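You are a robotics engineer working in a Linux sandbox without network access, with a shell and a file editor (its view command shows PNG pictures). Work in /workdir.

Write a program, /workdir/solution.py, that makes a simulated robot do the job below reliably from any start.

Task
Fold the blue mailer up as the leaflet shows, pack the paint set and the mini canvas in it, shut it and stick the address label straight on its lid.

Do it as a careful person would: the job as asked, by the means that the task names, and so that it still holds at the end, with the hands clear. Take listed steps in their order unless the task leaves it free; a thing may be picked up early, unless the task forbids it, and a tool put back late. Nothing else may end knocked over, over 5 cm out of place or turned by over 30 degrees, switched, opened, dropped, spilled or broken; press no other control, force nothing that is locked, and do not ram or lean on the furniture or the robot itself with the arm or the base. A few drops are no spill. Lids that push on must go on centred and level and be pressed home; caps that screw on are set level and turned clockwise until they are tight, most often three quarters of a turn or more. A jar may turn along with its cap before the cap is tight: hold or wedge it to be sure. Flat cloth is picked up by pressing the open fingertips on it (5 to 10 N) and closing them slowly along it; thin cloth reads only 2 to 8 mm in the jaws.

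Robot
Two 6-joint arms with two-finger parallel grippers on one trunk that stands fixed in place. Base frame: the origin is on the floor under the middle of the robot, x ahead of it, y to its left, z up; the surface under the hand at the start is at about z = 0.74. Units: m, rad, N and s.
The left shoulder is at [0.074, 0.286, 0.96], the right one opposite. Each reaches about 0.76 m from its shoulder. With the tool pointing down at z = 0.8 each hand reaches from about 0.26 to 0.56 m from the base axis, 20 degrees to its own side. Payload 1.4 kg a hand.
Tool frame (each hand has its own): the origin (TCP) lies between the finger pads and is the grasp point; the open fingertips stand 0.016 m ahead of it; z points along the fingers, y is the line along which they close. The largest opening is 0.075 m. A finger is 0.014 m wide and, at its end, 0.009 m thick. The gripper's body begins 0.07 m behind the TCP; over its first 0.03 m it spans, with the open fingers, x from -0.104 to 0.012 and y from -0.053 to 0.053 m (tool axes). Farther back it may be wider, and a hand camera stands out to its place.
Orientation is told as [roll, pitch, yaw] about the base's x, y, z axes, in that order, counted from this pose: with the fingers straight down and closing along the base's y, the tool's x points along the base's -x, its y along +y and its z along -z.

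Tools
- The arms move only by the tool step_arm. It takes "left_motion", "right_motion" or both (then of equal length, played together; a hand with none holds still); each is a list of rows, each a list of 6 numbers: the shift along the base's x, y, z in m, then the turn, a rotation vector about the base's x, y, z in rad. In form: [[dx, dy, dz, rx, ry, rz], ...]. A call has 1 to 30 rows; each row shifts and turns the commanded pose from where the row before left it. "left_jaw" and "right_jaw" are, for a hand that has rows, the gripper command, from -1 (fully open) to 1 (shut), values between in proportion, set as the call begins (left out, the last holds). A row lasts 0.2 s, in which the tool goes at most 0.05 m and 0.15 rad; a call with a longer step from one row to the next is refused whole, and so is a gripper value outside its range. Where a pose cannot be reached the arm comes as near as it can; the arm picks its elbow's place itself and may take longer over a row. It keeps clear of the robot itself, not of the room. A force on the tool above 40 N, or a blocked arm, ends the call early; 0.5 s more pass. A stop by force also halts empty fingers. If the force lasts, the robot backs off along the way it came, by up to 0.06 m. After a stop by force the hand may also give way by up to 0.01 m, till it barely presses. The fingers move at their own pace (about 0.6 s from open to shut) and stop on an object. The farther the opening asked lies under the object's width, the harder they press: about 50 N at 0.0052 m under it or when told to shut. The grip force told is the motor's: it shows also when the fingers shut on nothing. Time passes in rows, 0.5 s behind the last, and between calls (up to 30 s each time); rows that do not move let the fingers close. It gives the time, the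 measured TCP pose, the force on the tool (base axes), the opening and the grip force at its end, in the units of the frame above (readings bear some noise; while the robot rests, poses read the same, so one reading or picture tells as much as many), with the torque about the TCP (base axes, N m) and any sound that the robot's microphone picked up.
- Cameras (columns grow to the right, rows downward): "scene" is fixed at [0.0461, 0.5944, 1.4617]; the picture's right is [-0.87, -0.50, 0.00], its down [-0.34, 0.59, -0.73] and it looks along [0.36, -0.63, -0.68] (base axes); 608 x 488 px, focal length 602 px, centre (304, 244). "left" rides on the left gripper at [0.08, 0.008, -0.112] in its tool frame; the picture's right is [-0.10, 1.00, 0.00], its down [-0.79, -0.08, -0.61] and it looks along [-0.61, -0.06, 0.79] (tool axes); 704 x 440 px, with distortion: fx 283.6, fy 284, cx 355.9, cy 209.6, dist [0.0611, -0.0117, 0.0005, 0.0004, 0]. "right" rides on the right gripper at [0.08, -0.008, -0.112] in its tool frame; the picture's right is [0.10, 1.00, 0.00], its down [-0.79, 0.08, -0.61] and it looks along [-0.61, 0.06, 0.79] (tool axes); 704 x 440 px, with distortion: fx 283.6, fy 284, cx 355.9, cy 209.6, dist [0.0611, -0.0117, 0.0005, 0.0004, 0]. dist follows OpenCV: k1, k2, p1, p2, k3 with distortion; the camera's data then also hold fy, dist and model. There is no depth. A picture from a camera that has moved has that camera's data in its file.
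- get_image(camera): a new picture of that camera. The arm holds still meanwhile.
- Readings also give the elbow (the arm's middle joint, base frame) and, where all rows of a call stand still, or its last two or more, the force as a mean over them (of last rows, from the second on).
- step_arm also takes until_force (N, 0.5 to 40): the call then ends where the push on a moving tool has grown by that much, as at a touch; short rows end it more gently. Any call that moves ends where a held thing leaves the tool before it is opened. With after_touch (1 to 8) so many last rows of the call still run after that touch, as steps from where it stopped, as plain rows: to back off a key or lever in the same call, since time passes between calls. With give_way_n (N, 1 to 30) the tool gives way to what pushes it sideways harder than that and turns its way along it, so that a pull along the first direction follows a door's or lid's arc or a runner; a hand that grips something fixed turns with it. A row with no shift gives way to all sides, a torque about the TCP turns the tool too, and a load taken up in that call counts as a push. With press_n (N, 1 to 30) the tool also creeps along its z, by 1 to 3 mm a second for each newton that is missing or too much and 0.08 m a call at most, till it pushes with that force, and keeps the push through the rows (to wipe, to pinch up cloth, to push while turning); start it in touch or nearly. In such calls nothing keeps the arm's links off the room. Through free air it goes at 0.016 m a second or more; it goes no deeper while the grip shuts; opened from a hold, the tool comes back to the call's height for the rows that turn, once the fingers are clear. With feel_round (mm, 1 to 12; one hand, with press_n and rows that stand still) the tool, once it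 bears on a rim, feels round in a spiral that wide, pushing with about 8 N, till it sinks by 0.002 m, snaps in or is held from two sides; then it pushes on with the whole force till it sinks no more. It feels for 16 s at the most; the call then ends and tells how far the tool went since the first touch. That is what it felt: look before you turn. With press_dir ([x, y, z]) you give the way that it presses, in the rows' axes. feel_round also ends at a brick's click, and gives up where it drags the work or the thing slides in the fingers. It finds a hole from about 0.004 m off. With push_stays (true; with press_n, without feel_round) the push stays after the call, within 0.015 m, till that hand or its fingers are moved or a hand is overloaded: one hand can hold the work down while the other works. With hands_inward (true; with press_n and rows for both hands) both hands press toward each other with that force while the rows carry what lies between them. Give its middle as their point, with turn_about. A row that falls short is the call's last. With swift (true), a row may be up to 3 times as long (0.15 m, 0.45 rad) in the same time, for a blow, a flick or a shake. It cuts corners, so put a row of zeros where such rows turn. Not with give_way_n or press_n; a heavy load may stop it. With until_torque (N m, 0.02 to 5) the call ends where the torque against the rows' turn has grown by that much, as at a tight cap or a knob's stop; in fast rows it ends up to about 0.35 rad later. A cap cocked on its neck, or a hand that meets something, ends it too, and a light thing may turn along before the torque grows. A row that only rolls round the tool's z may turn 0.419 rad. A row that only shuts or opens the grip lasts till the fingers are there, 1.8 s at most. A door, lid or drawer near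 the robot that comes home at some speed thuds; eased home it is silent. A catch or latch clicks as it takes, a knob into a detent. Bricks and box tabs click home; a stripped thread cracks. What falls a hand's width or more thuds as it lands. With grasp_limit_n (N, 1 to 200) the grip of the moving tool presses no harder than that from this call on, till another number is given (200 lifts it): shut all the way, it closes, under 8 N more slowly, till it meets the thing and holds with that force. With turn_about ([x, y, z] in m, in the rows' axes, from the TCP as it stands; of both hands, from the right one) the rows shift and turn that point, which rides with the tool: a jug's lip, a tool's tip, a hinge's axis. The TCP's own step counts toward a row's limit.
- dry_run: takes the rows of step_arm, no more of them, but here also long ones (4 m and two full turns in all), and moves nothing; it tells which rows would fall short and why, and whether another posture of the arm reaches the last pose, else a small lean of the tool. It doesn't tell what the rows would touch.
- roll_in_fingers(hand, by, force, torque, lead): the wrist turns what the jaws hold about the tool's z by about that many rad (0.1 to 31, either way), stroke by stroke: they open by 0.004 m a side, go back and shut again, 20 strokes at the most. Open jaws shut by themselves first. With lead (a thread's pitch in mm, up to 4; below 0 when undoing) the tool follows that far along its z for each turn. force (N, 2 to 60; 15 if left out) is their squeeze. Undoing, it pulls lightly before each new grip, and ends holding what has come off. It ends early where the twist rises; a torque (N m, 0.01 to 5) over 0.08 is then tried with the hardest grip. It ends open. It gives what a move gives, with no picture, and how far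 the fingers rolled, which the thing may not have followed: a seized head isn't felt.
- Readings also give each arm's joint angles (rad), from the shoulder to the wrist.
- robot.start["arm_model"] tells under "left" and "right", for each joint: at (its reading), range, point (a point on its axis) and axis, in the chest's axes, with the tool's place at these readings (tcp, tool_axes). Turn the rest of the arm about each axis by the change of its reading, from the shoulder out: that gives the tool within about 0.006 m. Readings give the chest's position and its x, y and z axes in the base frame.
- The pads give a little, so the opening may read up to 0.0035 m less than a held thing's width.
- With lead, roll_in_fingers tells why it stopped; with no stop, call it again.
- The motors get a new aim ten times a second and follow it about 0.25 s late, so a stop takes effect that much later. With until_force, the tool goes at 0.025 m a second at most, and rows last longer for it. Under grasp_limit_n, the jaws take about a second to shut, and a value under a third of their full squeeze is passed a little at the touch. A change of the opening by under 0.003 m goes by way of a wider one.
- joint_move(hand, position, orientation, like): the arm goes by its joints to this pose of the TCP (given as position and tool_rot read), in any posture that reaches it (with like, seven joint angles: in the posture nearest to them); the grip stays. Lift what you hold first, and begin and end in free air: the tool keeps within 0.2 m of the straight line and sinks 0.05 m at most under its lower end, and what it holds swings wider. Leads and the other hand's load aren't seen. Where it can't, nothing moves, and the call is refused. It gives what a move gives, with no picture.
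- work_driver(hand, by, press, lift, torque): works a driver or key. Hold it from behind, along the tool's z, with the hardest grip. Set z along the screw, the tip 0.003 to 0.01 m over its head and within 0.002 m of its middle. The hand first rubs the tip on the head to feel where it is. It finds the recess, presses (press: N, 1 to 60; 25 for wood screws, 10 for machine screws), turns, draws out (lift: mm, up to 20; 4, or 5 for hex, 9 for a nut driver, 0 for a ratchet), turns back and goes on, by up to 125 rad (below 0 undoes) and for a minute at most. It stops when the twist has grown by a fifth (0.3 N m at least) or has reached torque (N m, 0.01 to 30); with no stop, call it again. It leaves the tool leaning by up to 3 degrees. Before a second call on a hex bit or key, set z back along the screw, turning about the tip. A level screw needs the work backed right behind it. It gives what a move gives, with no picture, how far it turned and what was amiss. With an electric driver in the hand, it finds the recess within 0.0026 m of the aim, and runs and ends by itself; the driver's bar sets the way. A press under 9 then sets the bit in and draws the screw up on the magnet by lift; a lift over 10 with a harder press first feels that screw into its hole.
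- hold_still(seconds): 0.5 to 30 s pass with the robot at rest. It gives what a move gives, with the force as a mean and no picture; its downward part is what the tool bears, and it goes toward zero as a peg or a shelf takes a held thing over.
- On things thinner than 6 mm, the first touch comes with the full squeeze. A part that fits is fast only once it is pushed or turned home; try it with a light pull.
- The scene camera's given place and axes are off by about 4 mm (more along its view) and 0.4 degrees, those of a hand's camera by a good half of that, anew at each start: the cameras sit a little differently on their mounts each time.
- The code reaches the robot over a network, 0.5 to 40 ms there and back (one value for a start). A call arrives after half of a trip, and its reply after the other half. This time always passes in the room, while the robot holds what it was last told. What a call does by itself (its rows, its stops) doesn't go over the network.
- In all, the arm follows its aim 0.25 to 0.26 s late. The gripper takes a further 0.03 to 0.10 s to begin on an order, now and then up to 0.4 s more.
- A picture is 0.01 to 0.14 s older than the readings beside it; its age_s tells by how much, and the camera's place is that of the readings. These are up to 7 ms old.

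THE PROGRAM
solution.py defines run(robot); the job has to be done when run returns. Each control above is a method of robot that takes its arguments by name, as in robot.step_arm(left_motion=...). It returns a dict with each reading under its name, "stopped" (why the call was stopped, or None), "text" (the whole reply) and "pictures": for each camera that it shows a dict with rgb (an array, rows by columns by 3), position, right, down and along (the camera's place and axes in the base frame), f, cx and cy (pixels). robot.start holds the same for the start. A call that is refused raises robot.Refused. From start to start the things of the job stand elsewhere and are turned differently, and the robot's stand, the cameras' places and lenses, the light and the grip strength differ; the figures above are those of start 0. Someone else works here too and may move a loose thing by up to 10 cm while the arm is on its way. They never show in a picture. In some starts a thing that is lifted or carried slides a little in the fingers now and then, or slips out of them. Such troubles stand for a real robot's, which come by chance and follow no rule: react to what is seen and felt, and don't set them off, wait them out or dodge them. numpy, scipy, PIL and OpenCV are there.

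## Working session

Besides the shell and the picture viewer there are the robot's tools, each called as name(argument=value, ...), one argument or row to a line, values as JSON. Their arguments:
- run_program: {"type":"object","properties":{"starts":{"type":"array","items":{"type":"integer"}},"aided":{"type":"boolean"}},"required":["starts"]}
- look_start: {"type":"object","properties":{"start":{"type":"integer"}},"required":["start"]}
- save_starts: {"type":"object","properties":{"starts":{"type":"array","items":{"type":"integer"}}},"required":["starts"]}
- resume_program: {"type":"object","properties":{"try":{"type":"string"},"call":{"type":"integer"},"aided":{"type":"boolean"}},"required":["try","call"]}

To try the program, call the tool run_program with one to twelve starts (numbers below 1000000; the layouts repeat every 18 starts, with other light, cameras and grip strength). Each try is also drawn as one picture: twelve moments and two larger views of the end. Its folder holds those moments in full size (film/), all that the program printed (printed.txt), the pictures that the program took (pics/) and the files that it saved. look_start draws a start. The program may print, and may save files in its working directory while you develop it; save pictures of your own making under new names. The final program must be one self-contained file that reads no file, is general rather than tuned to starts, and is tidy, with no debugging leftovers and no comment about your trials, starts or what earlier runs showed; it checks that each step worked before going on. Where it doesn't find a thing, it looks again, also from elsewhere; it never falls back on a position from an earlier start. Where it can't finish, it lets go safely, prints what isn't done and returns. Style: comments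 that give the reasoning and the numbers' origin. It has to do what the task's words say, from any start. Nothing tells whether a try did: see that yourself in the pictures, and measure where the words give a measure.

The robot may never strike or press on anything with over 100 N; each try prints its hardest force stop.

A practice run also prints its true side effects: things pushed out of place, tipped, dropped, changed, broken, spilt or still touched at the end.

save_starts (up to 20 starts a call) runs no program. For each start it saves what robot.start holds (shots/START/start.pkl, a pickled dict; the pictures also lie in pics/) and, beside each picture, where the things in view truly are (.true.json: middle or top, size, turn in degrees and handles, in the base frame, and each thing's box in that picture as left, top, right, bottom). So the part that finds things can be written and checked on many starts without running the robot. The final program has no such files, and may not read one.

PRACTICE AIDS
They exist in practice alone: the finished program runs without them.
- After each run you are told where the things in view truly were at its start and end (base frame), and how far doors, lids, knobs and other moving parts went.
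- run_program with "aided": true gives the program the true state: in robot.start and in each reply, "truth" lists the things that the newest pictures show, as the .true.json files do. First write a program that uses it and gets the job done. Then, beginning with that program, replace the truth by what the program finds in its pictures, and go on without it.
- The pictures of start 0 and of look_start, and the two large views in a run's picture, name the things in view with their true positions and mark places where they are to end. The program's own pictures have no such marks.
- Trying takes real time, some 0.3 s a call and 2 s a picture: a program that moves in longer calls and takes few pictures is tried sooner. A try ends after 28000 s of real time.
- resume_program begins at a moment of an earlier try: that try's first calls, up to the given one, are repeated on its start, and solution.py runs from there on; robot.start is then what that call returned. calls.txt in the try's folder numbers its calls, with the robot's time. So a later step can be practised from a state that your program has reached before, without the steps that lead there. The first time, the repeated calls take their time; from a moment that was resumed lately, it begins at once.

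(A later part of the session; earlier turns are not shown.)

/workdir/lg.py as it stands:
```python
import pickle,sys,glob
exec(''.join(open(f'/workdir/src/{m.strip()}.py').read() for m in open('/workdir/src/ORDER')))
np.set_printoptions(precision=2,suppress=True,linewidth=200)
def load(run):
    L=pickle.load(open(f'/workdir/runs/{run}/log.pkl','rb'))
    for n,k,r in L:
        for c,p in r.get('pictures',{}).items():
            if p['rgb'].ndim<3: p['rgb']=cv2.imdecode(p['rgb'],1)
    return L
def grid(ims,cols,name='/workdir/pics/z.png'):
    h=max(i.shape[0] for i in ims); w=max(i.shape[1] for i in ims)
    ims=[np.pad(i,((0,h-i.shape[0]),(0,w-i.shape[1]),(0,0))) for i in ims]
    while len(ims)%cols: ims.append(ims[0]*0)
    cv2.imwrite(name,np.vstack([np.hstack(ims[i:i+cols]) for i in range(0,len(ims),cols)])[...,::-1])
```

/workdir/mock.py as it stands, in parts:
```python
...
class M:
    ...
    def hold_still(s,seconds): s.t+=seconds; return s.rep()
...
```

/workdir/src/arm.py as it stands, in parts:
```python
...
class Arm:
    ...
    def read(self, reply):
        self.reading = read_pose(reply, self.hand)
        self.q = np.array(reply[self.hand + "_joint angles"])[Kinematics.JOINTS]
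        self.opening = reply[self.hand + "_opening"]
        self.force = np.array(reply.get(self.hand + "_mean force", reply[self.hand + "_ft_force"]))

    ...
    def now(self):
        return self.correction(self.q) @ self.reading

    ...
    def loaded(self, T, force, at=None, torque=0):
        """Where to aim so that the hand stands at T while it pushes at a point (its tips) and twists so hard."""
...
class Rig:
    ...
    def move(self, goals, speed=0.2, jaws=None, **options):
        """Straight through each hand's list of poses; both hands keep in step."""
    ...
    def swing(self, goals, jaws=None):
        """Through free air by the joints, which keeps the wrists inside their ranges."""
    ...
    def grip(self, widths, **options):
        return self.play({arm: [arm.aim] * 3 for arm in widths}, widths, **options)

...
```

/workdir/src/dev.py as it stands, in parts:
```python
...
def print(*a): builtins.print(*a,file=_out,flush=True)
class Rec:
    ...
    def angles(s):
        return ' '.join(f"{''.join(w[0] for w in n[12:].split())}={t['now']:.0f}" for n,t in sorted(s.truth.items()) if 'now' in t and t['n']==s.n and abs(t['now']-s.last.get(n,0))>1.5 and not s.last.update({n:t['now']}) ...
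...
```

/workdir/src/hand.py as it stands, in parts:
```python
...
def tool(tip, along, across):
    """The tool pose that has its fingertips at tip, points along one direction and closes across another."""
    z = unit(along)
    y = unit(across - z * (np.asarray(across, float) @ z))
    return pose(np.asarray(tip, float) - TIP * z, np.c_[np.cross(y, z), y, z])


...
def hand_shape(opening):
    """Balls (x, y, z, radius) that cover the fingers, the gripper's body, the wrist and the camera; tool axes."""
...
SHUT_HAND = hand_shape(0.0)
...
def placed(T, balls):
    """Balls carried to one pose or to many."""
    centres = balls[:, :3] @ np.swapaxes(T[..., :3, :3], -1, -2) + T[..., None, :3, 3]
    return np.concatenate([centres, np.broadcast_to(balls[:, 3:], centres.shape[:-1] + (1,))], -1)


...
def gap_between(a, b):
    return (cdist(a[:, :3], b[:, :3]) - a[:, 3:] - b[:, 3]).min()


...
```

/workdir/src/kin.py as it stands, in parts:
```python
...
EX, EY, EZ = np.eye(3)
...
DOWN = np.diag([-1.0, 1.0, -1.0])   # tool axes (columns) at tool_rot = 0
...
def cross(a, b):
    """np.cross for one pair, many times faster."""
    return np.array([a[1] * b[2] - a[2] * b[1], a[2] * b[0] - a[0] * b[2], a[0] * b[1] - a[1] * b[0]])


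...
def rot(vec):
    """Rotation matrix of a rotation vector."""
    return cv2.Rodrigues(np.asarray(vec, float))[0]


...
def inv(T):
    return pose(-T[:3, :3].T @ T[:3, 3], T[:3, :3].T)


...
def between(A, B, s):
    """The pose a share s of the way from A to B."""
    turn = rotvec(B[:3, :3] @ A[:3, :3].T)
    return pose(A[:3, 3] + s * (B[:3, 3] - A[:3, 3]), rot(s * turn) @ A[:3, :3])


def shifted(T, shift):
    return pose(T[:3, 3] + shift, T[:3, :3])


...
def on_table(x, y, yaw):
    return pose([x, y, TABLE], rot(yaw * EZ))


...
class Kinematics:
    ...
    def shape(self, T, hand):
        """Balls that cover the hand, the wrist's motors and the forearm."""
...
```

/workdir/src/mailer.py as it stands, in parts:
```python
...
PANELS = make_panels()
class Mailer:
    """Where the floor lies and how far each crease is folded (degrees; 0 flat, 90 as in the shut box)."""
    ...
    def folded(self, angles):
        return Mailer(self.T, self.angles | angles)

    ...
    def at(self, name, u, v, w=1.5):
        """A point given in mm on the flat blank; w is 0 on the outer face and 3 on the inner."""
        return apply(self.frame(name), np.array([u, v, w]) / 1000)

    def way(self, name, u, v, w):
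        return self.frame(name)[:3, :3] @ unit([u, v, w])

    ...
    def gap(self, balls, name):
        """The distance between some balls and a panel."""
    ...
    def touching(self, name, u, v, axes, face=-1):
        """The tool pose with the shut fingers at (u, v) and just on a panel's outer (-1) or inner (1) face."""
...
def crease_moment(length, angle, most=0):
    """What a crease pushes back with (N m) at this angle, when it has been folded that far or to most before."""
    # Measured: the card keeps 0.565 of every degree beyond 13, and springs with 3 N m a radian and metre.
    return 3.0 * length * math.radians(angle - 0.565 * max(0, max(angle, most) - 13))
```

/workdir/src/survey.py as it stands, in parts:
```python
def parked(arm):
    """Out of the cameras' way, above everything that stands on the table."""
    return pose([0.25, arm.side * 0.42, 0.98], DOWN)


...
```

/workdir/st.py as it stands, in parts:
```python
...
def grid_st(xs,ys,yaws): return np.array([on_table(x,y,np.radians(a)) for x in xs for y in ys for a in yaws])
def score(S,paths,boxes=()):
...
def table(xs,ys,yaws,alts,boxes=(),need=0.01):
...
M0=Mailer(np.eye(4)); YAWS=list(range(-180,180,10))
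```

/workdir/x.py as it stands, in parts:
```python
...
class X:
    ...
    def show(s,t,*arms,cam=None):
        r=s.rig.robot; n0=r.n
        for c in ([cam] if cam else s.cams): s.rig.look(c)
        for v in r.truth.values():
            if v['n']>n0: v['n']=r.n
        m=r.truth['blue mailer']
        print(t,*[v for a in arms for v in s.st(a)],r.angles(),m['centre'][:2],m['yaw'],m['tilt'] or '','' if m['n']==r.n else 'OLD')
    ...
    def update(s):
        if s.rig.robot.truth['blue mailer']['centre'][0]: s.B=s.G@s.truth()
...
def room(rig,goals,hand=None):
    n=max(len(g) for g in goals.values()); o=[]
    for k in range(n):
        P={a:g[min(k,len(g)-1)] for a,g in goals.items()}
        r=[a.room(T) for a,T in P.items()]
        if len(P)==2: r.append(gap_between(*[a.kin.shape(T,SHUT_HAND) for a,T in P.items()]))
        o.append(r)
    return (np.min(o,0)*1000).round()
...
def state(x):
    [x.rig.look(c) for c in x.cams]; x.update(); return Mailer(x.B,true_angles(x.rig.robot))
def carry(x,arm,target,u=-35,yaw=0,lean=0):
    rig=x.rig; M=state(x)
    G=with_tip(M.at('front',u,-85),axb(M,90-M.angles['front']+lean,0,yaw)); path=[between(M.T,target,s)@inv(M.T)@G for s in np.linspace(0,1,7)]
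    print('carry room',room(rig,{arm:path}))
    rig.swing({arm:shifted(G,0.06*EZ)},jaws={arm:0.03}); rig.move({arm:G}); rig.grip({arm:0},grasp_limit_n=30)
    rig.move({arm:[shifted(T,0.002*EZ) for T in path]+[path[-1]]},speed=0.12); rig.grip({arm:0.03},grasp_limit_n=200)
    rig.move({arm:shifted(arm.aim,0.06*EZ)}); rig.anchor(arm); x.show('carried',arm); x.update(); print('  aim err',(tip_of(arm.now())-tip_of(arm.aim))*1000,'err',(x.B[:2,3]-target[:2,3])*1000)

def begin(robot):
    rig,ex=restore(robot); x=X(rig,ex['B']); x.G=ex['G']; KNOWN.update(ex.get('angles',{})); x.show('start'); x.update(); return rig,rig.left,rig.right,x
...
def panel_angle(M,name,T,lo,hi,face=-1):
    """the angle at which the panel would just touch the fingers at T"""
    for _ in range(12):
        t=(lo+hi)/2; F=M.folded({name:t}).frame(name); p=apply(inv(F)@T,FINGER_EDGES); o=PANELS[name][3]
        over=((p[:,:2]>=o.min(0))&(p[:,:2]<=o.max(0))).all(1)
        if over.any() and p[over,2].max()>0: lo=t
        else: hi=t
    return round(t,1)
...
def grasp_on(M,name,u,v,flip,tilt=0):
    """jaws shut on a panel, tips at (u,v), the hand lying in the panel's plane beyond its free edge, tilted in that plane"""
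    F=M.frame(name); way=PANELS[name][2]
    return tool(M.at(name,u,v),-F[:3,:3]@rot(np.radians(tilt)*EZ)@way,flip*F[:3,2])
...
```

```bash
cd /workdir; ./o
```

```text
## runs/046_start10
start fw=80 [0.34, -0.137] -1.0  
carry room [84.]
carried [  1.1 -33.5  95.9] [ 2.  1. -2.] 30.6  [0.34, -0.108] -24.0  
  aim err [ 0.2   0.4  -1.03] err [3.22 0.2 ]
== mark t 132
down [ -2.8 229.5  -1.8] [ 1. -3. 22.] 67.3 [0.64, -0.25, -0.03]
shut [ -3.  230.6  -2. ] [ 1. -2. 22.] 55.7 1.9
lim [ -6.4 231.7  -5. ] [ 2. -0. 29.] 53.4 9.3
('top', 8.5) [ -3.3 215.3  17.7] [ 3.  2. 24.] 49.2 tf=50 [0.341, -0.105] -24.0  
back [ -0.9 237.9   9.6] [ 0. -0. -1.] 75.0 tf=21 [0.34, -0.106] -24.0  
down [ -2.7 226.6  -0.9] [ 3.  1. 22.] 65.7 [-0.51, 0.28, 0.03]
shut [ -2.5 225.1  -0.8] [ 2.  0. 22.] 53.7 12.3
lim [ -5.2 226.6  -3.4] [ 6. -1. 29.] 53.7 12.3
('top', 7.4) [ -2.8 211.3  16.2] [ 2.  0. 24.] 45.3 tf=71 [0.341, -0.105] -24.0  
back [ -1.4 237.1   9.6] [ 1.  0. -1.] 74.9 tf=33 [0.341, -0.105] -24.0  
gathered [-10.  203.2   2.1] [ 2.  3. 26.] 2.2 tf=90 [0.336, -0.102] -24.0  
[41. 36.  3.]
A [ -7.1 203.6   3.8] [-0. -1. -0.] 2.2 fw=78 [0.335, -0.101] -23.0  
A [ -7.2 199.2  41.8] [-1. -0. -4.] 2.2 bw=10 l=7 tf=70 [0.335, -0.101] -23.0  
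A [ -6.2 185.2  78.5] [-5. -2. -5.] 2.2 bw=23 l=10 tf=46 [0.336, -0.1] -23.0  
A [ -6.5 164.5 109.5] [11. -2. -5.] 2.2 bw=38 l=8 tf=20 [0.336, -0.099] -23.0  
A [ -6.3 149.1 123.5] [-4. -2. -6.] 2.2 bw=46 tf=4 [0.336, -0.099] -23.0  
== mark m 188
slid [ -1.6 136.4 107.5] [-1.  3.  2.] 10.4 tf=13 [0.336, -0.099] -23.0  
gripped [ -1.8 135.2 108.4] [3. 4. 3.] 3.0 l=10 tf=2 [0.336, -0.099] -23.0  
(55, 0, None) [ -2.1 123.5 117.6] [-2.  6.  1.] 3.1 [-19.3 -13.3   1.2] [ 0. -1. 20.] 0.0 bw=56 l=1 tf=-3 [0.336, -0.099] -23.0  
(70, -18, None) [ -3.2 107.4 118.8] [ 0. 12. 16.] 3.3 [-19.3 -13.5   1.1] [-1.  1. 21.] 0.0 bw=79 l=-26 [0.336, -0.099] -23.0  
(85, -32, None) [ -3.2  84.7 113.5] [-4.  4. 10.] 3.0 [-19.3 -13.4   1.2] [-1. -0. 21.] 0.0 bw=107 l=-58 tf=2 [0.336, -0.099] -23.0  
(100, -45, None) [ -3.   70.5 112.2] [-4.  2.  6.] 3.0 [-19.3 -13.4   1.2] [ 1. -1. 20.] 0.0 bw=118 l=-66 [0.336, -0.099] -23.0  
(115, -57, None) [ -2.7  54.7 108.8] [-5.  3.  7.] 2.6 [-19.3 -13.4   1.1] [-1.  2. 21.] 0.0 bw=131 l=-74 [0.336, -0.099] -23.0  
(130, -68, None) [ -2.9  40.1 103.2] [ 3.  4. 11.] 2.6 [-19.3 -13.5   1.1] [-1.  0. 20.] 0.0 bw=142 lbe=-14 l=-81 rbe=-14 tf=0 [0.336, -0.099] -23.0  
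(143, -78, None) [-3.8 27.7 91.1] [-5.  6. 14.] 2.2 [-19.2 -13.4   1.1] [-1.  0. 21.] 0.0 bw=152 lbe=-45 l=-87 rbe=-45 [0.336, -0.099] -23.0  
held [-3.8 27.7 91.1] [-5.  6. 14.] 2.2 bw=156 lbe=-61 l=-91 rbe=-61 [0.336, -0.099] -23.0  
back [ -1.  104.6 114. ] [ 8. -0.  0.] 2.2 bw=85 l=-36 rbe=-32 [0.337, -0.099] -24.0  
up l=-43 tf=13 [0.337, -0.099] -24.0  
== mark c 227
```

```bash
cd /workdir; cat >> x.py <<'E'
def ear_path(M,name,angles,tilt=0,r=33,flat_to_hinge=True):
    kind,s=name; sv=1 if kind=='back ear' else -1; out=[]
    for a in angles:
        m=M.folded({name:a}); t=np.radians(tilt)
        z=-m.way(name,s*np.sin(t),sv*np.cos(t),0); xt=m.way(name,-s,0,0)*(1 if flat_to_hinge else -1)
        out.append(tool(m.at(name,s*(85+r),sv*76),z,cross(z,xt)))
    return out
def holders(M,us=(-50,0,50),v=-5):
    out=[]
    for u in us:
        for az,lean in [(0,0)]+[(a,l) for a in range(0,360,45) for l in (20,35)]:
            for yaw in (0,90,180,270):
                A=M.T[:3,:3]@rot(np.radians(lean)*rot(np.radians(az)*EZ)@EY)@rot(np.radians(yaw)*EZ)@DOWN
                out.append(((u,az,lean,yaw),M.touching('floor',u,v,A,1)))
    return out
def panel_gap(M,balls,skip=()): return min(M.gap(balls,n) for n in PANELS if n not in skip)
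E
cat >> st.py <<'E'
def pair_table(xs,ys,yaws,work,holds,Ms,need=0.012,boxes=(),pairs=((L,R),(R,L))):
    """work: list of (label,[poses],balls)"""
    S=grid_st(xs,ys,yaws); best=np.zeros(len(S)); who=['']*len(S)
    holds=[(k,H) for k,H in holds if min(panel_gap(m,placed(H,SHUT_HAND)[SHUT_HAND[:,2]<0.005],('floor',)) for m in Ms)>0.002]
    for W,Hh in pairs:
        sh={}
        for lab,P,balls in work:
            sw=score(S,{W:(P,balls)},boxes)
            if sw.max()<need: continue
            wb=placed(np.array(P),balls).reshape(-1,4)
            for k,H in holds:
                g=gap_between(wb,placed(H,SHUT_HAND))
                if g<need: continue
                if k not in sh: sh[k]=score(S,{Hh:([H],SHUT_HAND)},boxes)
                sc=np.minimum(np.minimum(sw,sh[k]),g)
                for i in np.where((sc>need)&(best<need))[0]:
                    a=W.kin.shape(S[i]@np.array(P),balls); b=Hh.kin.shape(S[i]@H,SHUT_HAND)
                    gg=min(gap_between(a[:,-7:].reshape(-1,4),b),gap_between(a.reshape(-1,4),b[-7:]))
                    if gg>need: best[i]=min(sc[i],gg); who[i]=(W.hand,lab,k)
    show_table(best.reshape(len(xs),len(ys),len(yaws)),xs,ys,yaws,need); return S,best,who
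def show_table(sc,xs,ys,yaws,need):
    for j,y in enumerate(ys):
        row=[]
        for i in range(len(xs)):
            ok=sc[i,j]>need; s='';k=0
            while k<len(ok):
                if ok[k]:
                    e=k
                    while e+1<len(ok) and ok[e+1]: e+=1
                    s+=f'{yaws[k]}..{yaws[e]} '; k=e+1
                else: k+=1
            row.append(s or '-')
        print(round(y,2),' | '.join(row))
E
cat > t4.py <<'E'
exec(open('st.py').read())
M=M0.folded({'front':82,'back':84,'lid':-43,'tuck':10})
for name in (('front ear',1),('back ear',1)):
    print(name); work=[]
    for tilt in (-20,0,20):
        A=(0,36,72,108,145); P=ear_path(M,name,A,tilt)
        print(tilt,[round(1000*panel_gap(M.folded({name:a}),placed(T,hand_shape(0.003)),(name,))) for a,T in zip(A,P)])
        work.append((tilt,P,SHUT_HAND))
    pair_table([0.28,0.33,0.38],[-0.15,-0.075,0,0.075,0.15],YAWS,work[1:],holders(M,(-50,)),[M])
E
time python3 t4.py
```

```text
('front ear', 1)
-20 [12, 12, 12, 7, -2]
0 [25, 25, 25, 19, 1]
20 [24, 26, -3, -3, 7]
-0.15 - | - | -
-0.07 - | - | -
0 - | - | -
0.07 - | - | -
0.15 - | - | -
('back ear', 1)
-20 [-6, -16, -7, 7, -3]
0 [-8, 15, 10, 19, 1]
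20 [7, 26, 11, 7, 7]
-0.15 - | - | -
-0.07 - | - | -
0 - | - | -
0.07 - | - | -
0.15 - | - | -
real	0m1.569s
user	0m1.659s
sys	0m0.099s
```

```bash
cd /workdir; cat > t5.py <<'E'
exec(open('st.py').read())
M=M0.folded({'front':82,'back':84,'lid':-43,'tuck':10})
name=('front ear',1); P=ear_path(M,name,(0,36,72,108,145),0)
table([0.28,0.33,0.38],[-0.15,0,0.15],YAWS,[{R:(P,SHUT_HAND)}])
wb=placed(np.array(P),SHUT_HAND).reshape(-1,4)
for k,H in holders(M,(-50,)):
    g=panel_gap(M,placed(H,SHUT_HAND)[SHUT_HAND[:,2]<0.005],('floor',))
    if g>-0.005: print(k,round(g*1000),round(1000*gap_between(wb,placed(H,SHUT_HAND))),end='; ')
E
python3 t5.py
```

```text
x [0.28, 0.33, 0.38]
-0.15 -80..-10  | -100..-20  | -100..-20 
0 -70..10  | -80..0  | -80..-10 
0.15 -60..-10  | -60..-30  | -70..-50 
(-50, 0, 0, 0) 17 -28; (-50, 0, 0, 180) 17 -21; (-50, 0, 0, 270) -2 -18; (-50, 0, 20, 0) -2 -46; (-50, 0, 20, 180) 14 -10; (-50, 0, 20, 270) -2 -33; (-50, 0, 35, 180) 8 -34; (-50, 0, 35, 270) -3 -32; (-50, 45, 20, 180) -2 -13; (-50, 45, 35, 270) -4 -24; (-50, 90, 20, 270) -4 -12; (-50, 135, 20, 0) -2 -10; (-50, 135, 35, 180) -5 17; (-50, 135, 35, 270) -4 -1; (-50, 180, 20, 0) 14 -9; (-50, 180, 20, 180) 8 -8; (-50, 180, 20, 270) -2 -5; (-50, 180, 35, 0) 9 -7; (-50, 180, 35, 180) 0 20; (-50, 180, 35, 270) -3 12; (-50, 225, 20, 0) 8 -33; (-50, 225, 20, 90) 6 -7; (-50, 225, 20, 180) 4 -23; (-50, 225, 20, 270) -2 -7; (-50, 225, 35, 0) -2 -10; (-50, 225, 35, 90) 14 2; (-50, 270, 20, 0) 4 -24; (-50, 270, 20, 90) 22 -10; (-50, 270, 20, 180) 4 -18; (-50, 270, 20, 270) -2 -4; (-50, 270, 35, 0) -3 -16; (-50, 270, 35, 90) 3 -24; (-50, 270, 35, 180) -3 -12; (-50, 270, 35, 270) -2 5; (-50, 315, 20, 0) 0 -33; (-50, 315, 20, 90) 6 -26; (-50, 315, 20, 180) 8 -21; (-50, 315, 20, 270) -2 -8; (-50, 315, 35,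 90) 12 -50; (-50, 315, 35, 180) -2 -14; 
```

```bash
cd /workdir; cat > t4.py <<'E'
exec(open('st.py').read())
M=M0.folded({'front':82,'back':84,'lid':-43,'tuck':10})
def far_holders(M,s):
    out=[]
    for name,u in ((('outer',-s),-s*115),(('inner',-s),-s*175)):
        for az,lean in [(0,0)]+[(a,l) for a in range(0,360,90) for l in (20,35)]:
            for yaw in (0,90,180,270):
                A=M.T[:3,:3]@rot(np.radians(lean)*rot(np.radians(az)*EZ)@EY)@rot(np.radians(yaw)*EZ)@DOWN
                out.append(((u,az,lean,yaw),M.touching(name,u,0,A,1)))
    return out
import builtins
def panel_gap(M,balls,skip=()): return min(M.gap(balls,n) for n in PANELS if n not in skip and (n[0] not in('outer','inner','top') or len(skip)!=1 or skip[0]!='floor'))
for name in (('front ear',1),('front ear',-1),('back ear',1),('back ear',-1)):
    print(name); work=[(t,ear_path(M,name,(0,36,72,108,145),t),SHUT_HAND) for t in ((0,-15) if name[0][0]=='f' else (15,25))]
    pair_table([0.28,0.33,0.38],[-0.15,-0.075,0,0.075,0.15],YAWS,work,far_holders(M,name[1]),[M],need=0.01)
E
time python3 t4.py
```

```text
('front ear', 1)
-0.15 -80..-80  | -100..-60  | -170..-170 -100..-40 
-0.07 -80..-80  | -90..-60  | -170..-170 -90..-40 
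0 - | -80..-60  | -100..-100 -80..-40 
0.07 - | -70..-60  | -70..-40 0..0 
0.15 - | -60..-60  | -70..-30 
('front ear', -1)
-0.15 - | -120..-120  | -150..-110 
-0.07 - | -120..-110  | -180..-180 -140..-110 
0 - | -120..-100  | -140..-100 -80..-80 
0.07 -100..-100  | -120..-90  | -140..-90 -10..-10 
0.15 -100..-100  | -120..-80  | -140..-80 -10..-10 
('back ear', 1)
-0.15 - | - | -
-0.07 60..70  | 40..70  | 70..80 
0 60..80  | 40..90  | 40..90 
0.07 60..80  | 40..100  | 30..100 
0.15 60..80  | 40..100  | 30..110 
('back ear', -1)
-0.15 100..120  | 80..140  | 70..150 
-0.07 100..120  | 80..140  | 80..150 
0 100..120  | 90..140  | 90..140 
0.07 110..120  | 110..140  | 100..110 
0.15 - | - | -
real	0m4.811s
user	0m4.732s
sys	0m0.128s
```

```bash
cd /workdir; python3 - <<'E'
s=open('x.py').read()
a=s.index("def carry("); b=s.index("def begin(")
s=s[:a]+'''def carry(x,target):
    rig=x.rig
    for _ in range(3):
        M=state(x); opts=[]
        for arm in (rig.left,rig.right):
            for u in (-35,35):
                for f in (1,-1):
                    for tilt in (0,20,-20):
                        G=grasp_on(M,'front',u,-85,f,tilt); path=[between(M.T,target,s)@inv(M.T)@G for s in np.linspace(0,1,11)]
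                        r=np.minimum.accumulate(arm.room(np.array([shifted(G,0.06*EZ)]+path)))[1:]; n=int((r>0.012).sum())
                        if n>1: opts.append((n,r[n-1]-abs(tilt)*0.0005,len(opts),arm,path[:n],(u,f,tilt)))
        n,r,_,arm,path,k=max(opts); G=path[0]; other=rig.left if arm is rig.right else rig.right
        rig.swing({other:parked(other)}); rig.swing({arm:shifted(G,0.06*EZ)},jaws={arm:0.03}); rig.move({arm:G}); rig.grip({arm:0},grasp_limit_n=30)
        rig.move({arm:[shifted(T,0.002*EZ) for T in path]+[path[-1]]},speed=0.12); rig.grip({arm:0.03},grasp_limit_n=200)
        rig.move({arm:shifted(arm.aim,0.06*EZ)}); x.show(('carried',arm.hand,k,n)); x.update()
        if n==11: return
def lean_axes(M,az,lean,xaz):
    """box frame: flat side facing azimuth xaz, then the wrist leaning toward azimuth az (deg from +u)"""
    return M.T[:3,:3]@rot(np.radians(lean)*rot(np.radians(az)*EZ)@EY)@rot(np.radians(xaz-180)*EZ)@DOWN
def press(rig,arm,H,N,other={}):
    rig.swing({arm:shifted(H,-0.09*H[:3,2])}|other,jaws={arm:0}|{a:0 for a in other}); rig.move({arm:[shifted(H,0.008*EZ),shifted(H,-0.003*EZ),arm.loaded(H,-N*EZ)]},speed=0.08)
def unpress(rig,arm,H): rig.move({arm:[H,shifted(H,-0.09*H[:3,2])]})
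def ear_push(M,name,a,r=36,z=14):
    kind,s=name; back=kind=='back ear'; sv=1 if back else -1; m=M.folded({name:a}); mir=lambda d: d if s>0 else 180-d
    if back: az,lean,xaz=np.interp(a,[0,90,140],[-10,-35,-65]),np.interp(a,[0,90,140],[32,22,26]),np.interp(a,[0,140],[185,200])
    else: az,lean,xaz=np.interp(a,[0,90,140],[-60,0,45]),np.interp(a,[0,90,140],[15,10,8]),np.interp(a,[0,90,150],[200,200,240])
    return m.touching(name,s*(85+r),sv*(49+z),lean_axes(M,mir(az),lean,mir(xaz))),m
def ear(x,arm,name,goal=150):
    rig=x.rig; M=state(x); a0=M.angles[name]
    def P(a,k=1):
        T,m=ear_push(M,name,a); return arm.loaded(T,k*crease_moment(0.054,max(a,0))/0.036*m.way(name,0,0,1)) if k else T
    T0=P(a0-25,0); up=T0[:3,2]*-0.06
    rig.swing({arm:shifted(T0,up+0.02*EZ)},jaws={arm:0}); rig.move({arm:T0},speed=0.12)
    for aa in (np.arange(a0,50,20),(60,75,90),(105,120,135),(goal,)):
        s=rig.move({arm:[P(a) for a in aa]},speed=0.08); x.show((aa[-1],s),arm)
    rig.robot.hold_still(seconds=3); x.show(('held',panel_angle(M,name,arm.now(),100,178)))
    rig.move({arm:[P(a,0.5) for a in (130,110,90)]+[P(65,0)]},speed=0.1); rig.move({arm:shifted(arm.aim,-0.08*arm.aim[:3,2])}); x.show('off')
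'''+s[b:]
open('x.py','w').write(s)
E
cat > t4.py <<'E'
exec(open('st.py').read())
M=Mailer(on_table(0.33,-0.1,-np.pi/2)).folded({'front':80,'back':84,'lid':-43,'tuck':10})
for name,arm in ((('back ear',1),R),(('front ear',1),R),(('back ear',-1),L),(('front ear',-1),L)):
    o=[]
    for a in (-55,-25,0,30,60,90,120,150):
        T,m=ear_push(M,name,a); b=placed(T,SHUT_HAND); g,n=min((m.gap(b,n),str(n)) for n in PANELS if n!=name)
        o.append(f'{a}: {arm.room(T)*1000:.0f} {g*1000:.0f} {n[:9]}')
    print(name,o); M=M.folded({name:85})
E
python3 t4.py
```

```text
('back ear', 1) ["-55: 58 -5 ('wing', ", "-25: 67 13 ('wing', ", "0: 73 14 ('outer',", "30: 75 10 ('outer',", "60: 63 12 ('outer',", "90: 56 13 ('outer',", "120: 46 12 ('front e", '150: 46 10 front']
('front ear', 1) ['-55: -14 31 front', '-25: 6 29 front', "0: 25 13 ('outer',", "30: 41 12 ('outer',", "60: 57 15 ('outer',", "90: 70 12 ('back ea", "120: 86 -3 ('back ea", '150: 69 -0 lid']
('back ear', -1) ["-55: 0 -5 ('wing', ", "-25: 6 13 ('wing', ", "0: 7 14 ('outer',", "30: 8 10 ('outer',", "60: 6 12 ('outer',", "90: 4 13 ('outer',", "120: 3 12 ('front e", '150: 3 10 front']
('front ear', -1) ['-55: -24 31 front', '-25: -11 29 front', "0: -2 13 ('outer',", "30: 7 12 ('outer',", "60: 12 15 ('outer',", "90: 11 12 ('back ea", "120: 44 -3 ('back ea", '150: 69 -0 lid']
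```

```bash
cd /workdir && ls && cat src/ORDER && wc -l src/*.py x.py e3*.py && cat b o
```

```text
b
build.py
cal0.py
cal3.py
cal_003_start0.pkl
cal_003_start7.pkl
e20.py
e21.py
e22.py
e23.py
e24.py
e25.py
e26.py
e27.py
e28.py
e29.py
e30.py
e31.py
e32.py
e33.py
fix_003_start0.pkl
fix_003_start7.pkl
geo0.py
guard.py
lg.py
maps.py
mock.py
o
old
pics
reach.py
replay.py
runs
rv.py
s7.py
shots
solution.py
src
st.py
start0
stiff.py
t1.py
t2.py
t3.py
t4.py
t5.py
util.py
x.py
kin
see
hand
arm
blank
survey
mailer
  186 src/arm.py
  124 src/blank.py
   45 src/dev.py
   67 src/hand.py
  179 src/kin.py
   94 src/mailer.py
   50 src/see.py
   99 src/survey.py
  173 x.py
   18 e30.py
   28 e31.py
   15 e32.py
   27 e33.py
 1105 total
#!/bin/bash
# b eN [run mark]
e=$1; shift; cat x.py $e.py > /tmp/exp.py; python3 build.py /tmp/exp.py "$@"
#!/bin/bash
# print out.txt of the last run(s)
n=$(ls runs|tail -1|cut -c1-3); for d in runs/${1:-$n}_*; do echo "## $d"; cat $d/out.txt; done
```

```bash
cd /workdir && cat src/kin.py src/hand.py
```

```text
import itertools
import math
import time

import cv2
import numpy as np
from scipy.spatial.distance import cdist
from scipy.spatial.transform import Rotation

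EX, EY, EZ = np.eye(3)
HANDS = ("left", "right")
TABLE = 0.740
DOWN = np.diag([-1.0, 1.0, -1.0])   # tool axes (columns) at tool_rot = 0


def unit(v):
    v = np.asarray(v, float)
    return v / np.linalg.norm(v)


def cross(a, b):
    """np.cross for one pair, many times faster."""
    return np.array([a[1] * b[2] - a[2] * b[1], a[2] * b[0] - a[0] * b[2], a[0] * b[1] - a[1] * b[0]])


def dot(a, b):
    return (a * b).sum(-1)


def rot(vec):
    """Rotation matrix of a rotation vector."""
    return cv2.Rodrigues(np.asarray(vec, float))[0]


def rotvec(matrix):
    return Rotation.from_matrix(matrix).as_rotvec()


def wrap(angle):
    return (angle + np.pi) % (2 * np.pi) - np.pi


def pose(position=(0, 0, 0), axes=None):
    T = np.eye(4)
    T[:3, 3] = position
    if axes is not None:
        T[:3, :3] = axes
    return T


def inv(T):
    return pose(-T[:3, :3].T @ T[:3, 3], T[:3, :3].T)


def apply(T, points):
    return np.asarray(points, float) @ T[:3, :3].T + T[:3, 3]


def turn_about(point, axis, angle):
    R = rot(np.asarray(axis, float) * angle)
    return pose(point - R @ point, R)


def between(A, B, s):
    """The pose a share s of the way from A to B."""
    turn = rotvec(B[:3, :3] @ A[:3, :3].T)
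    return pose(A[:3, 3] + s * (B[:3, 3] - A[:3, 3]), rot(s * turn) @ A[:3, :3])


def shifted(T, shift):
    return pose(T[:3, 3] + shift, T[:3, :3])


def nudged(T, step):
    """T moved by a shift and a rotation vector in its own axes."""
    return T @ pose(step[:3], rot(step[3:]))


def on_table(x, y, yaw):
    return pose([x, y, TABLE], rot(yaw * EZ))


def yaw_of(T):
    return math.atan2(T[1, 0], T[0, 0])


def least_squares(errors, x, step, scale=None, rounds=4):
    """Gauss-Newton from x. Errors far beyond scale count little. Gives x, its errors and its information."""
    x = np.array(x, float)
    for _ in range(rounds):
        e = errors(x)
        J = np.array([(errors(x + d) - e) / step for d in step * np.eye(len(x))]).T
        change = np.zeros(len(x))
        for k in range(1 if scale is None else 4):
            weight = np.ones(len(e)) if k == 0 else 1 / (1 + ((e + J @ change) / scale) ** 2)
            information = (J.T * weight) @ J + 1e-9 * np.eye(len(x))
            change = -np.linalg.solve(information, (J.T * weight) @ e)
        x += change
    return x, errors(x), information


def read_pose(reply, hand):
    R = Rotation.from_euler("xyz", reply[hand + "_tool_rot"]).as_matrix() @ DOWN
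    return pose(reply[hand + "_position"], R)


class Kinematics:
    """One arm, from robot.start["arm_model"]; the unused third joint is left out."""
    JOINTS = [0, 1, 3, 4, 5, 6]
    # From the model: where the last two axes cross (tool axes), and the three links in the arm's plane.
    WRIST = np.array([-0.044, 0.0, -0.1663])
    UPPER_ARM, FOREARM, WRIST_LINK = 0.264, 0.2523, 0.074

    def __init__(self, start, hand):
        m = start["arm_model"][hand]
        chest = np.asarray(start["chest position"], float)
        self.at = np.array(m["at"])[self.JOINTS]
        self.range = np.array(m["range"])[self.JOINTS]
        self.points = np.array(m["point"])[self.JOINTS] + chest
        self.axes = np.array([unit(m["axis"][j]) for j in self.JOINTS])
        R = np.array(m["tool_axes"], float).T
        self.tool = pose(m["tcp"] + chest, Rotation.from_matrix(R).as_matrix())
        self.zero, _, outward = self.layout(self.tool)
        self.sense = np.sign([self.axes[0, 2], 1, 1, 1, self.axes[4] @ outward, self.axes[5] @ R[:, 2]])

    def forward(self, q):
        """Tool pose, and a point on and the direction of each joint's axis."""
        T, points, axes = np.eye(4), [], []
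        for p, a, d in zip(self.points, self.axes, q - self.at):
            points.append(apply(T, p))
            axes.append(T[:3, :3] @ a)
            T = T @ turn_about(p, a, d)
        return T @ self.tool, np.array(points), np.array(axes)

    def jacobian(self, q):
        T, points, axes = self.forward(q)
        return T, np.vstack([np.cross(axes, T[:3, 3] - points).T, axes.T])

    def layout(self, T):
        """The arm for tool poses, elbow up: its bends (NaN if too far), its joints' places, the fifth axis."""
        x, z = T[..., :3, 0], T[..., :3, 2]
        wrist = T[..., :3, :3] @ self.WRIST + T[..., :3, 3]
        away = wrist - self.points[0]
        heading = np.arctan2(away[..., 1], away[..., 0])
        radial = np.stack([np.cos(heading), np.sin(heading), 0 * heading], -1)
        normal = np.cross(EZ, radial)
        outward = np.cross(z, normal)
        outward /= np.linalg.norm(outward, axis=-1, keepdims=True) + 1e-12
        pitch_joint = wrist + self.WRIST_LINK * np.cross(outward, normal)
        span = pitch_joint - self.points[0] - 0.02 * radial - 0.041 * EZ
        length, rise = np.linalg.norm(span, axis=-1), np.arctan2(span[..., 2], dot(span, radial))
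        a, b = self.UPPER_ARM, self.FOREARM
        length = np.where((length < a + b) & (length > a - b), length, np.nan)
        upper = rise + np.arccos((length ** 2 + a ** 2 - b ** 2) / (2 * length * a))
        fore = rise - np.arccos((length ** 2 + b ** 2 - a ** 2) / (2 * length * b))
        pitch = np.arctan2(outward[..., 2], dot(outward, radial))
        roll = np.arctan2(dot(np.cross(x, outward), z), -dot(x, outward))
        bends = np.stack([heading, -upper, upper - fore, fore - pitch, np.arcsin(dot(z, normal)), roll], -1)
        elbow = pitch_joint - b * np.nan_to_num(np.cos(fore)[..., None] * radial + np.sin(fore)[..., None] * EZ)
        return bends, (wrist, pitch_joint, elbow), outward

    def posture(self, T):
        """Joint angles for tool poses; the ranges aren't enforced."""
        return self.at + self.sense * (self.layout(T)[0] - self.zero)

    def margin(self, q):
        """Distance of the nearest joint from its end (rad); below 0 is out of range."""
        # A nearly straight elbow can't be steered, so its range counts as shorter.
        ends = np.minimum(q - self.range[:, 0], self.range[:, 1] - q).min(-1)
        return np.nan_to_num(np.minimum(ends, q[..., 2] - 0.3), nan=-1)

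    def shape(self, T, hand):
        """Balls that cover the hand, the wrist's motors and the forearm."""
        _, (wrist, pitch_joint, elbow), outward = self.layout(T)
        centres = [wrist + 0.064 * outward] + [pitch_joint + s * (elbow - pitch_joint) for s in np.linspace(0, 1, 6)]
        centres = np.stack(centres, -2)
        # The radii include the margin that the robot keeps between its arms.
        radii = np.broadcast_to(np.c_[[0.042, 0.045] + [0.036] * 5], centres.shape[:-1] + (1,))
        return np.concatenate([placed(T, hand), np.concatenate([centres, radii], -1)], -2)


TIP = 0.0135   # from the TCP to where the fingertips touch


def tool(tip, along, across):
    """The tool pose that has its fingertips at tip, points along one direction and closes across another."""
    z = unit(along)
    y = unit(across - z * (np.asarray(across, float) @ z))
    return pose(np.asarray(tip, float) - TIP * z, np.c_[np.cross(y, z), y, z])


def tip_of(T):
    return apply(T, [0, 0, TIP])


def with_tip(tip, axes):
    return pose(np.asarray(tip, float) - TIP * axes[:, 2], axes)


def hand_shape(opening):
    """Balls (x, y, z, radius) that cover the fingers, the gripper's body, the wrist and the camera; tool axes."""
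    # A finger is a triangle, flat on the tool's +x side and sloping away on the other: x, z and its thickness.
    edge = [(0.005, TIP - 0.002, 0.004), (-0.004, TIP - 0.002, 0.004), (-0.053, -0.039, 0.016),
            (-0.083, -0.048, 0.02), (-0.083, -0.06, 0.02), (0.005, -0.06, 0.02)]
    rim = np.vstack([np.linspace(a, b, n, endpoint=False)
                     for a, b, n in zip(edge, edge[1:] + edge[:1], (1, 7, 2, 1, 4, 7))])
    fingers = [(x, side * (opening / 2 + 0.002 + out * thick), z, 0.002)
               for x, z, thick in rim for side in (-1, 1) for out in (0, 1)]
    body = [(*p, 0.007) for p in itertools.product(np.linspace(-0.086, 0, 5), np.linspace(-0.045, 0.045, 6),
                                                   (-0.068, -0.09))]
    wrist = [(-0.046, 0, z, 0.03) for z in (-0.115, -0.14, -0.165)]
    stalk = [(x, 0, -0.128, 0.007) for x in np.arange(-0.01, 0.08, 0.015)]
    return np.array(fingers + body + wrist + stalk + [(0.088, 0, -0.121, 0.017)])


SHUT_HAND = hand_shape(0.0)
OPEN_HAND = hand_shape(0.075)


def placed(T, balls):
    """Balls carried to one pose or to many."""
    centres = balls[:, :3] @ np.swapaxes(T[..., :3, :3], -1, -2) + T[..., None, :3, 3]
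    return np.concatenate([centres, np.broadcast_to(balls[:, 3:], centres.shape[:-1] + (1,))], -1)


def box_distance(points, T, half):
    """Distance of each point from a box; below 0 inside."""
    d = np.abs(apply(inv(T), points)) - half
    return np.linalg.norm(np.maximum(d, 0), axis=-1) + np.minimum(d.max(-1), 0)


def gap_to_box(balls, T, half):
    return (box_distance(balls[..., :3], T, half) - balls[..., 3]).min(-1)


def gap_between(a, b):
    return (cdist(a[:, :3], b[:, :3]) - a[:, 3:] - b[:, 3]).min()


# The shelf that the arms stand on, with the margin that the robot keeps from it.
PLATE = pose([0.0, 0.0, 0.826]), np.array([0.166, 0.43, 0.034])


# The four long edges of the shut fingers, up to 0.04 m from their tips.
FINGER_EDGES = np.array([(x, side * (0.0072 + 0.19 * d), TIP - d) for d in np.arange(0, 0.04, 0.001)
                         for x in (0.0055, -0.007 - 0.9 * max(0, d - 0.002)) for side in (-1, 1)])
```

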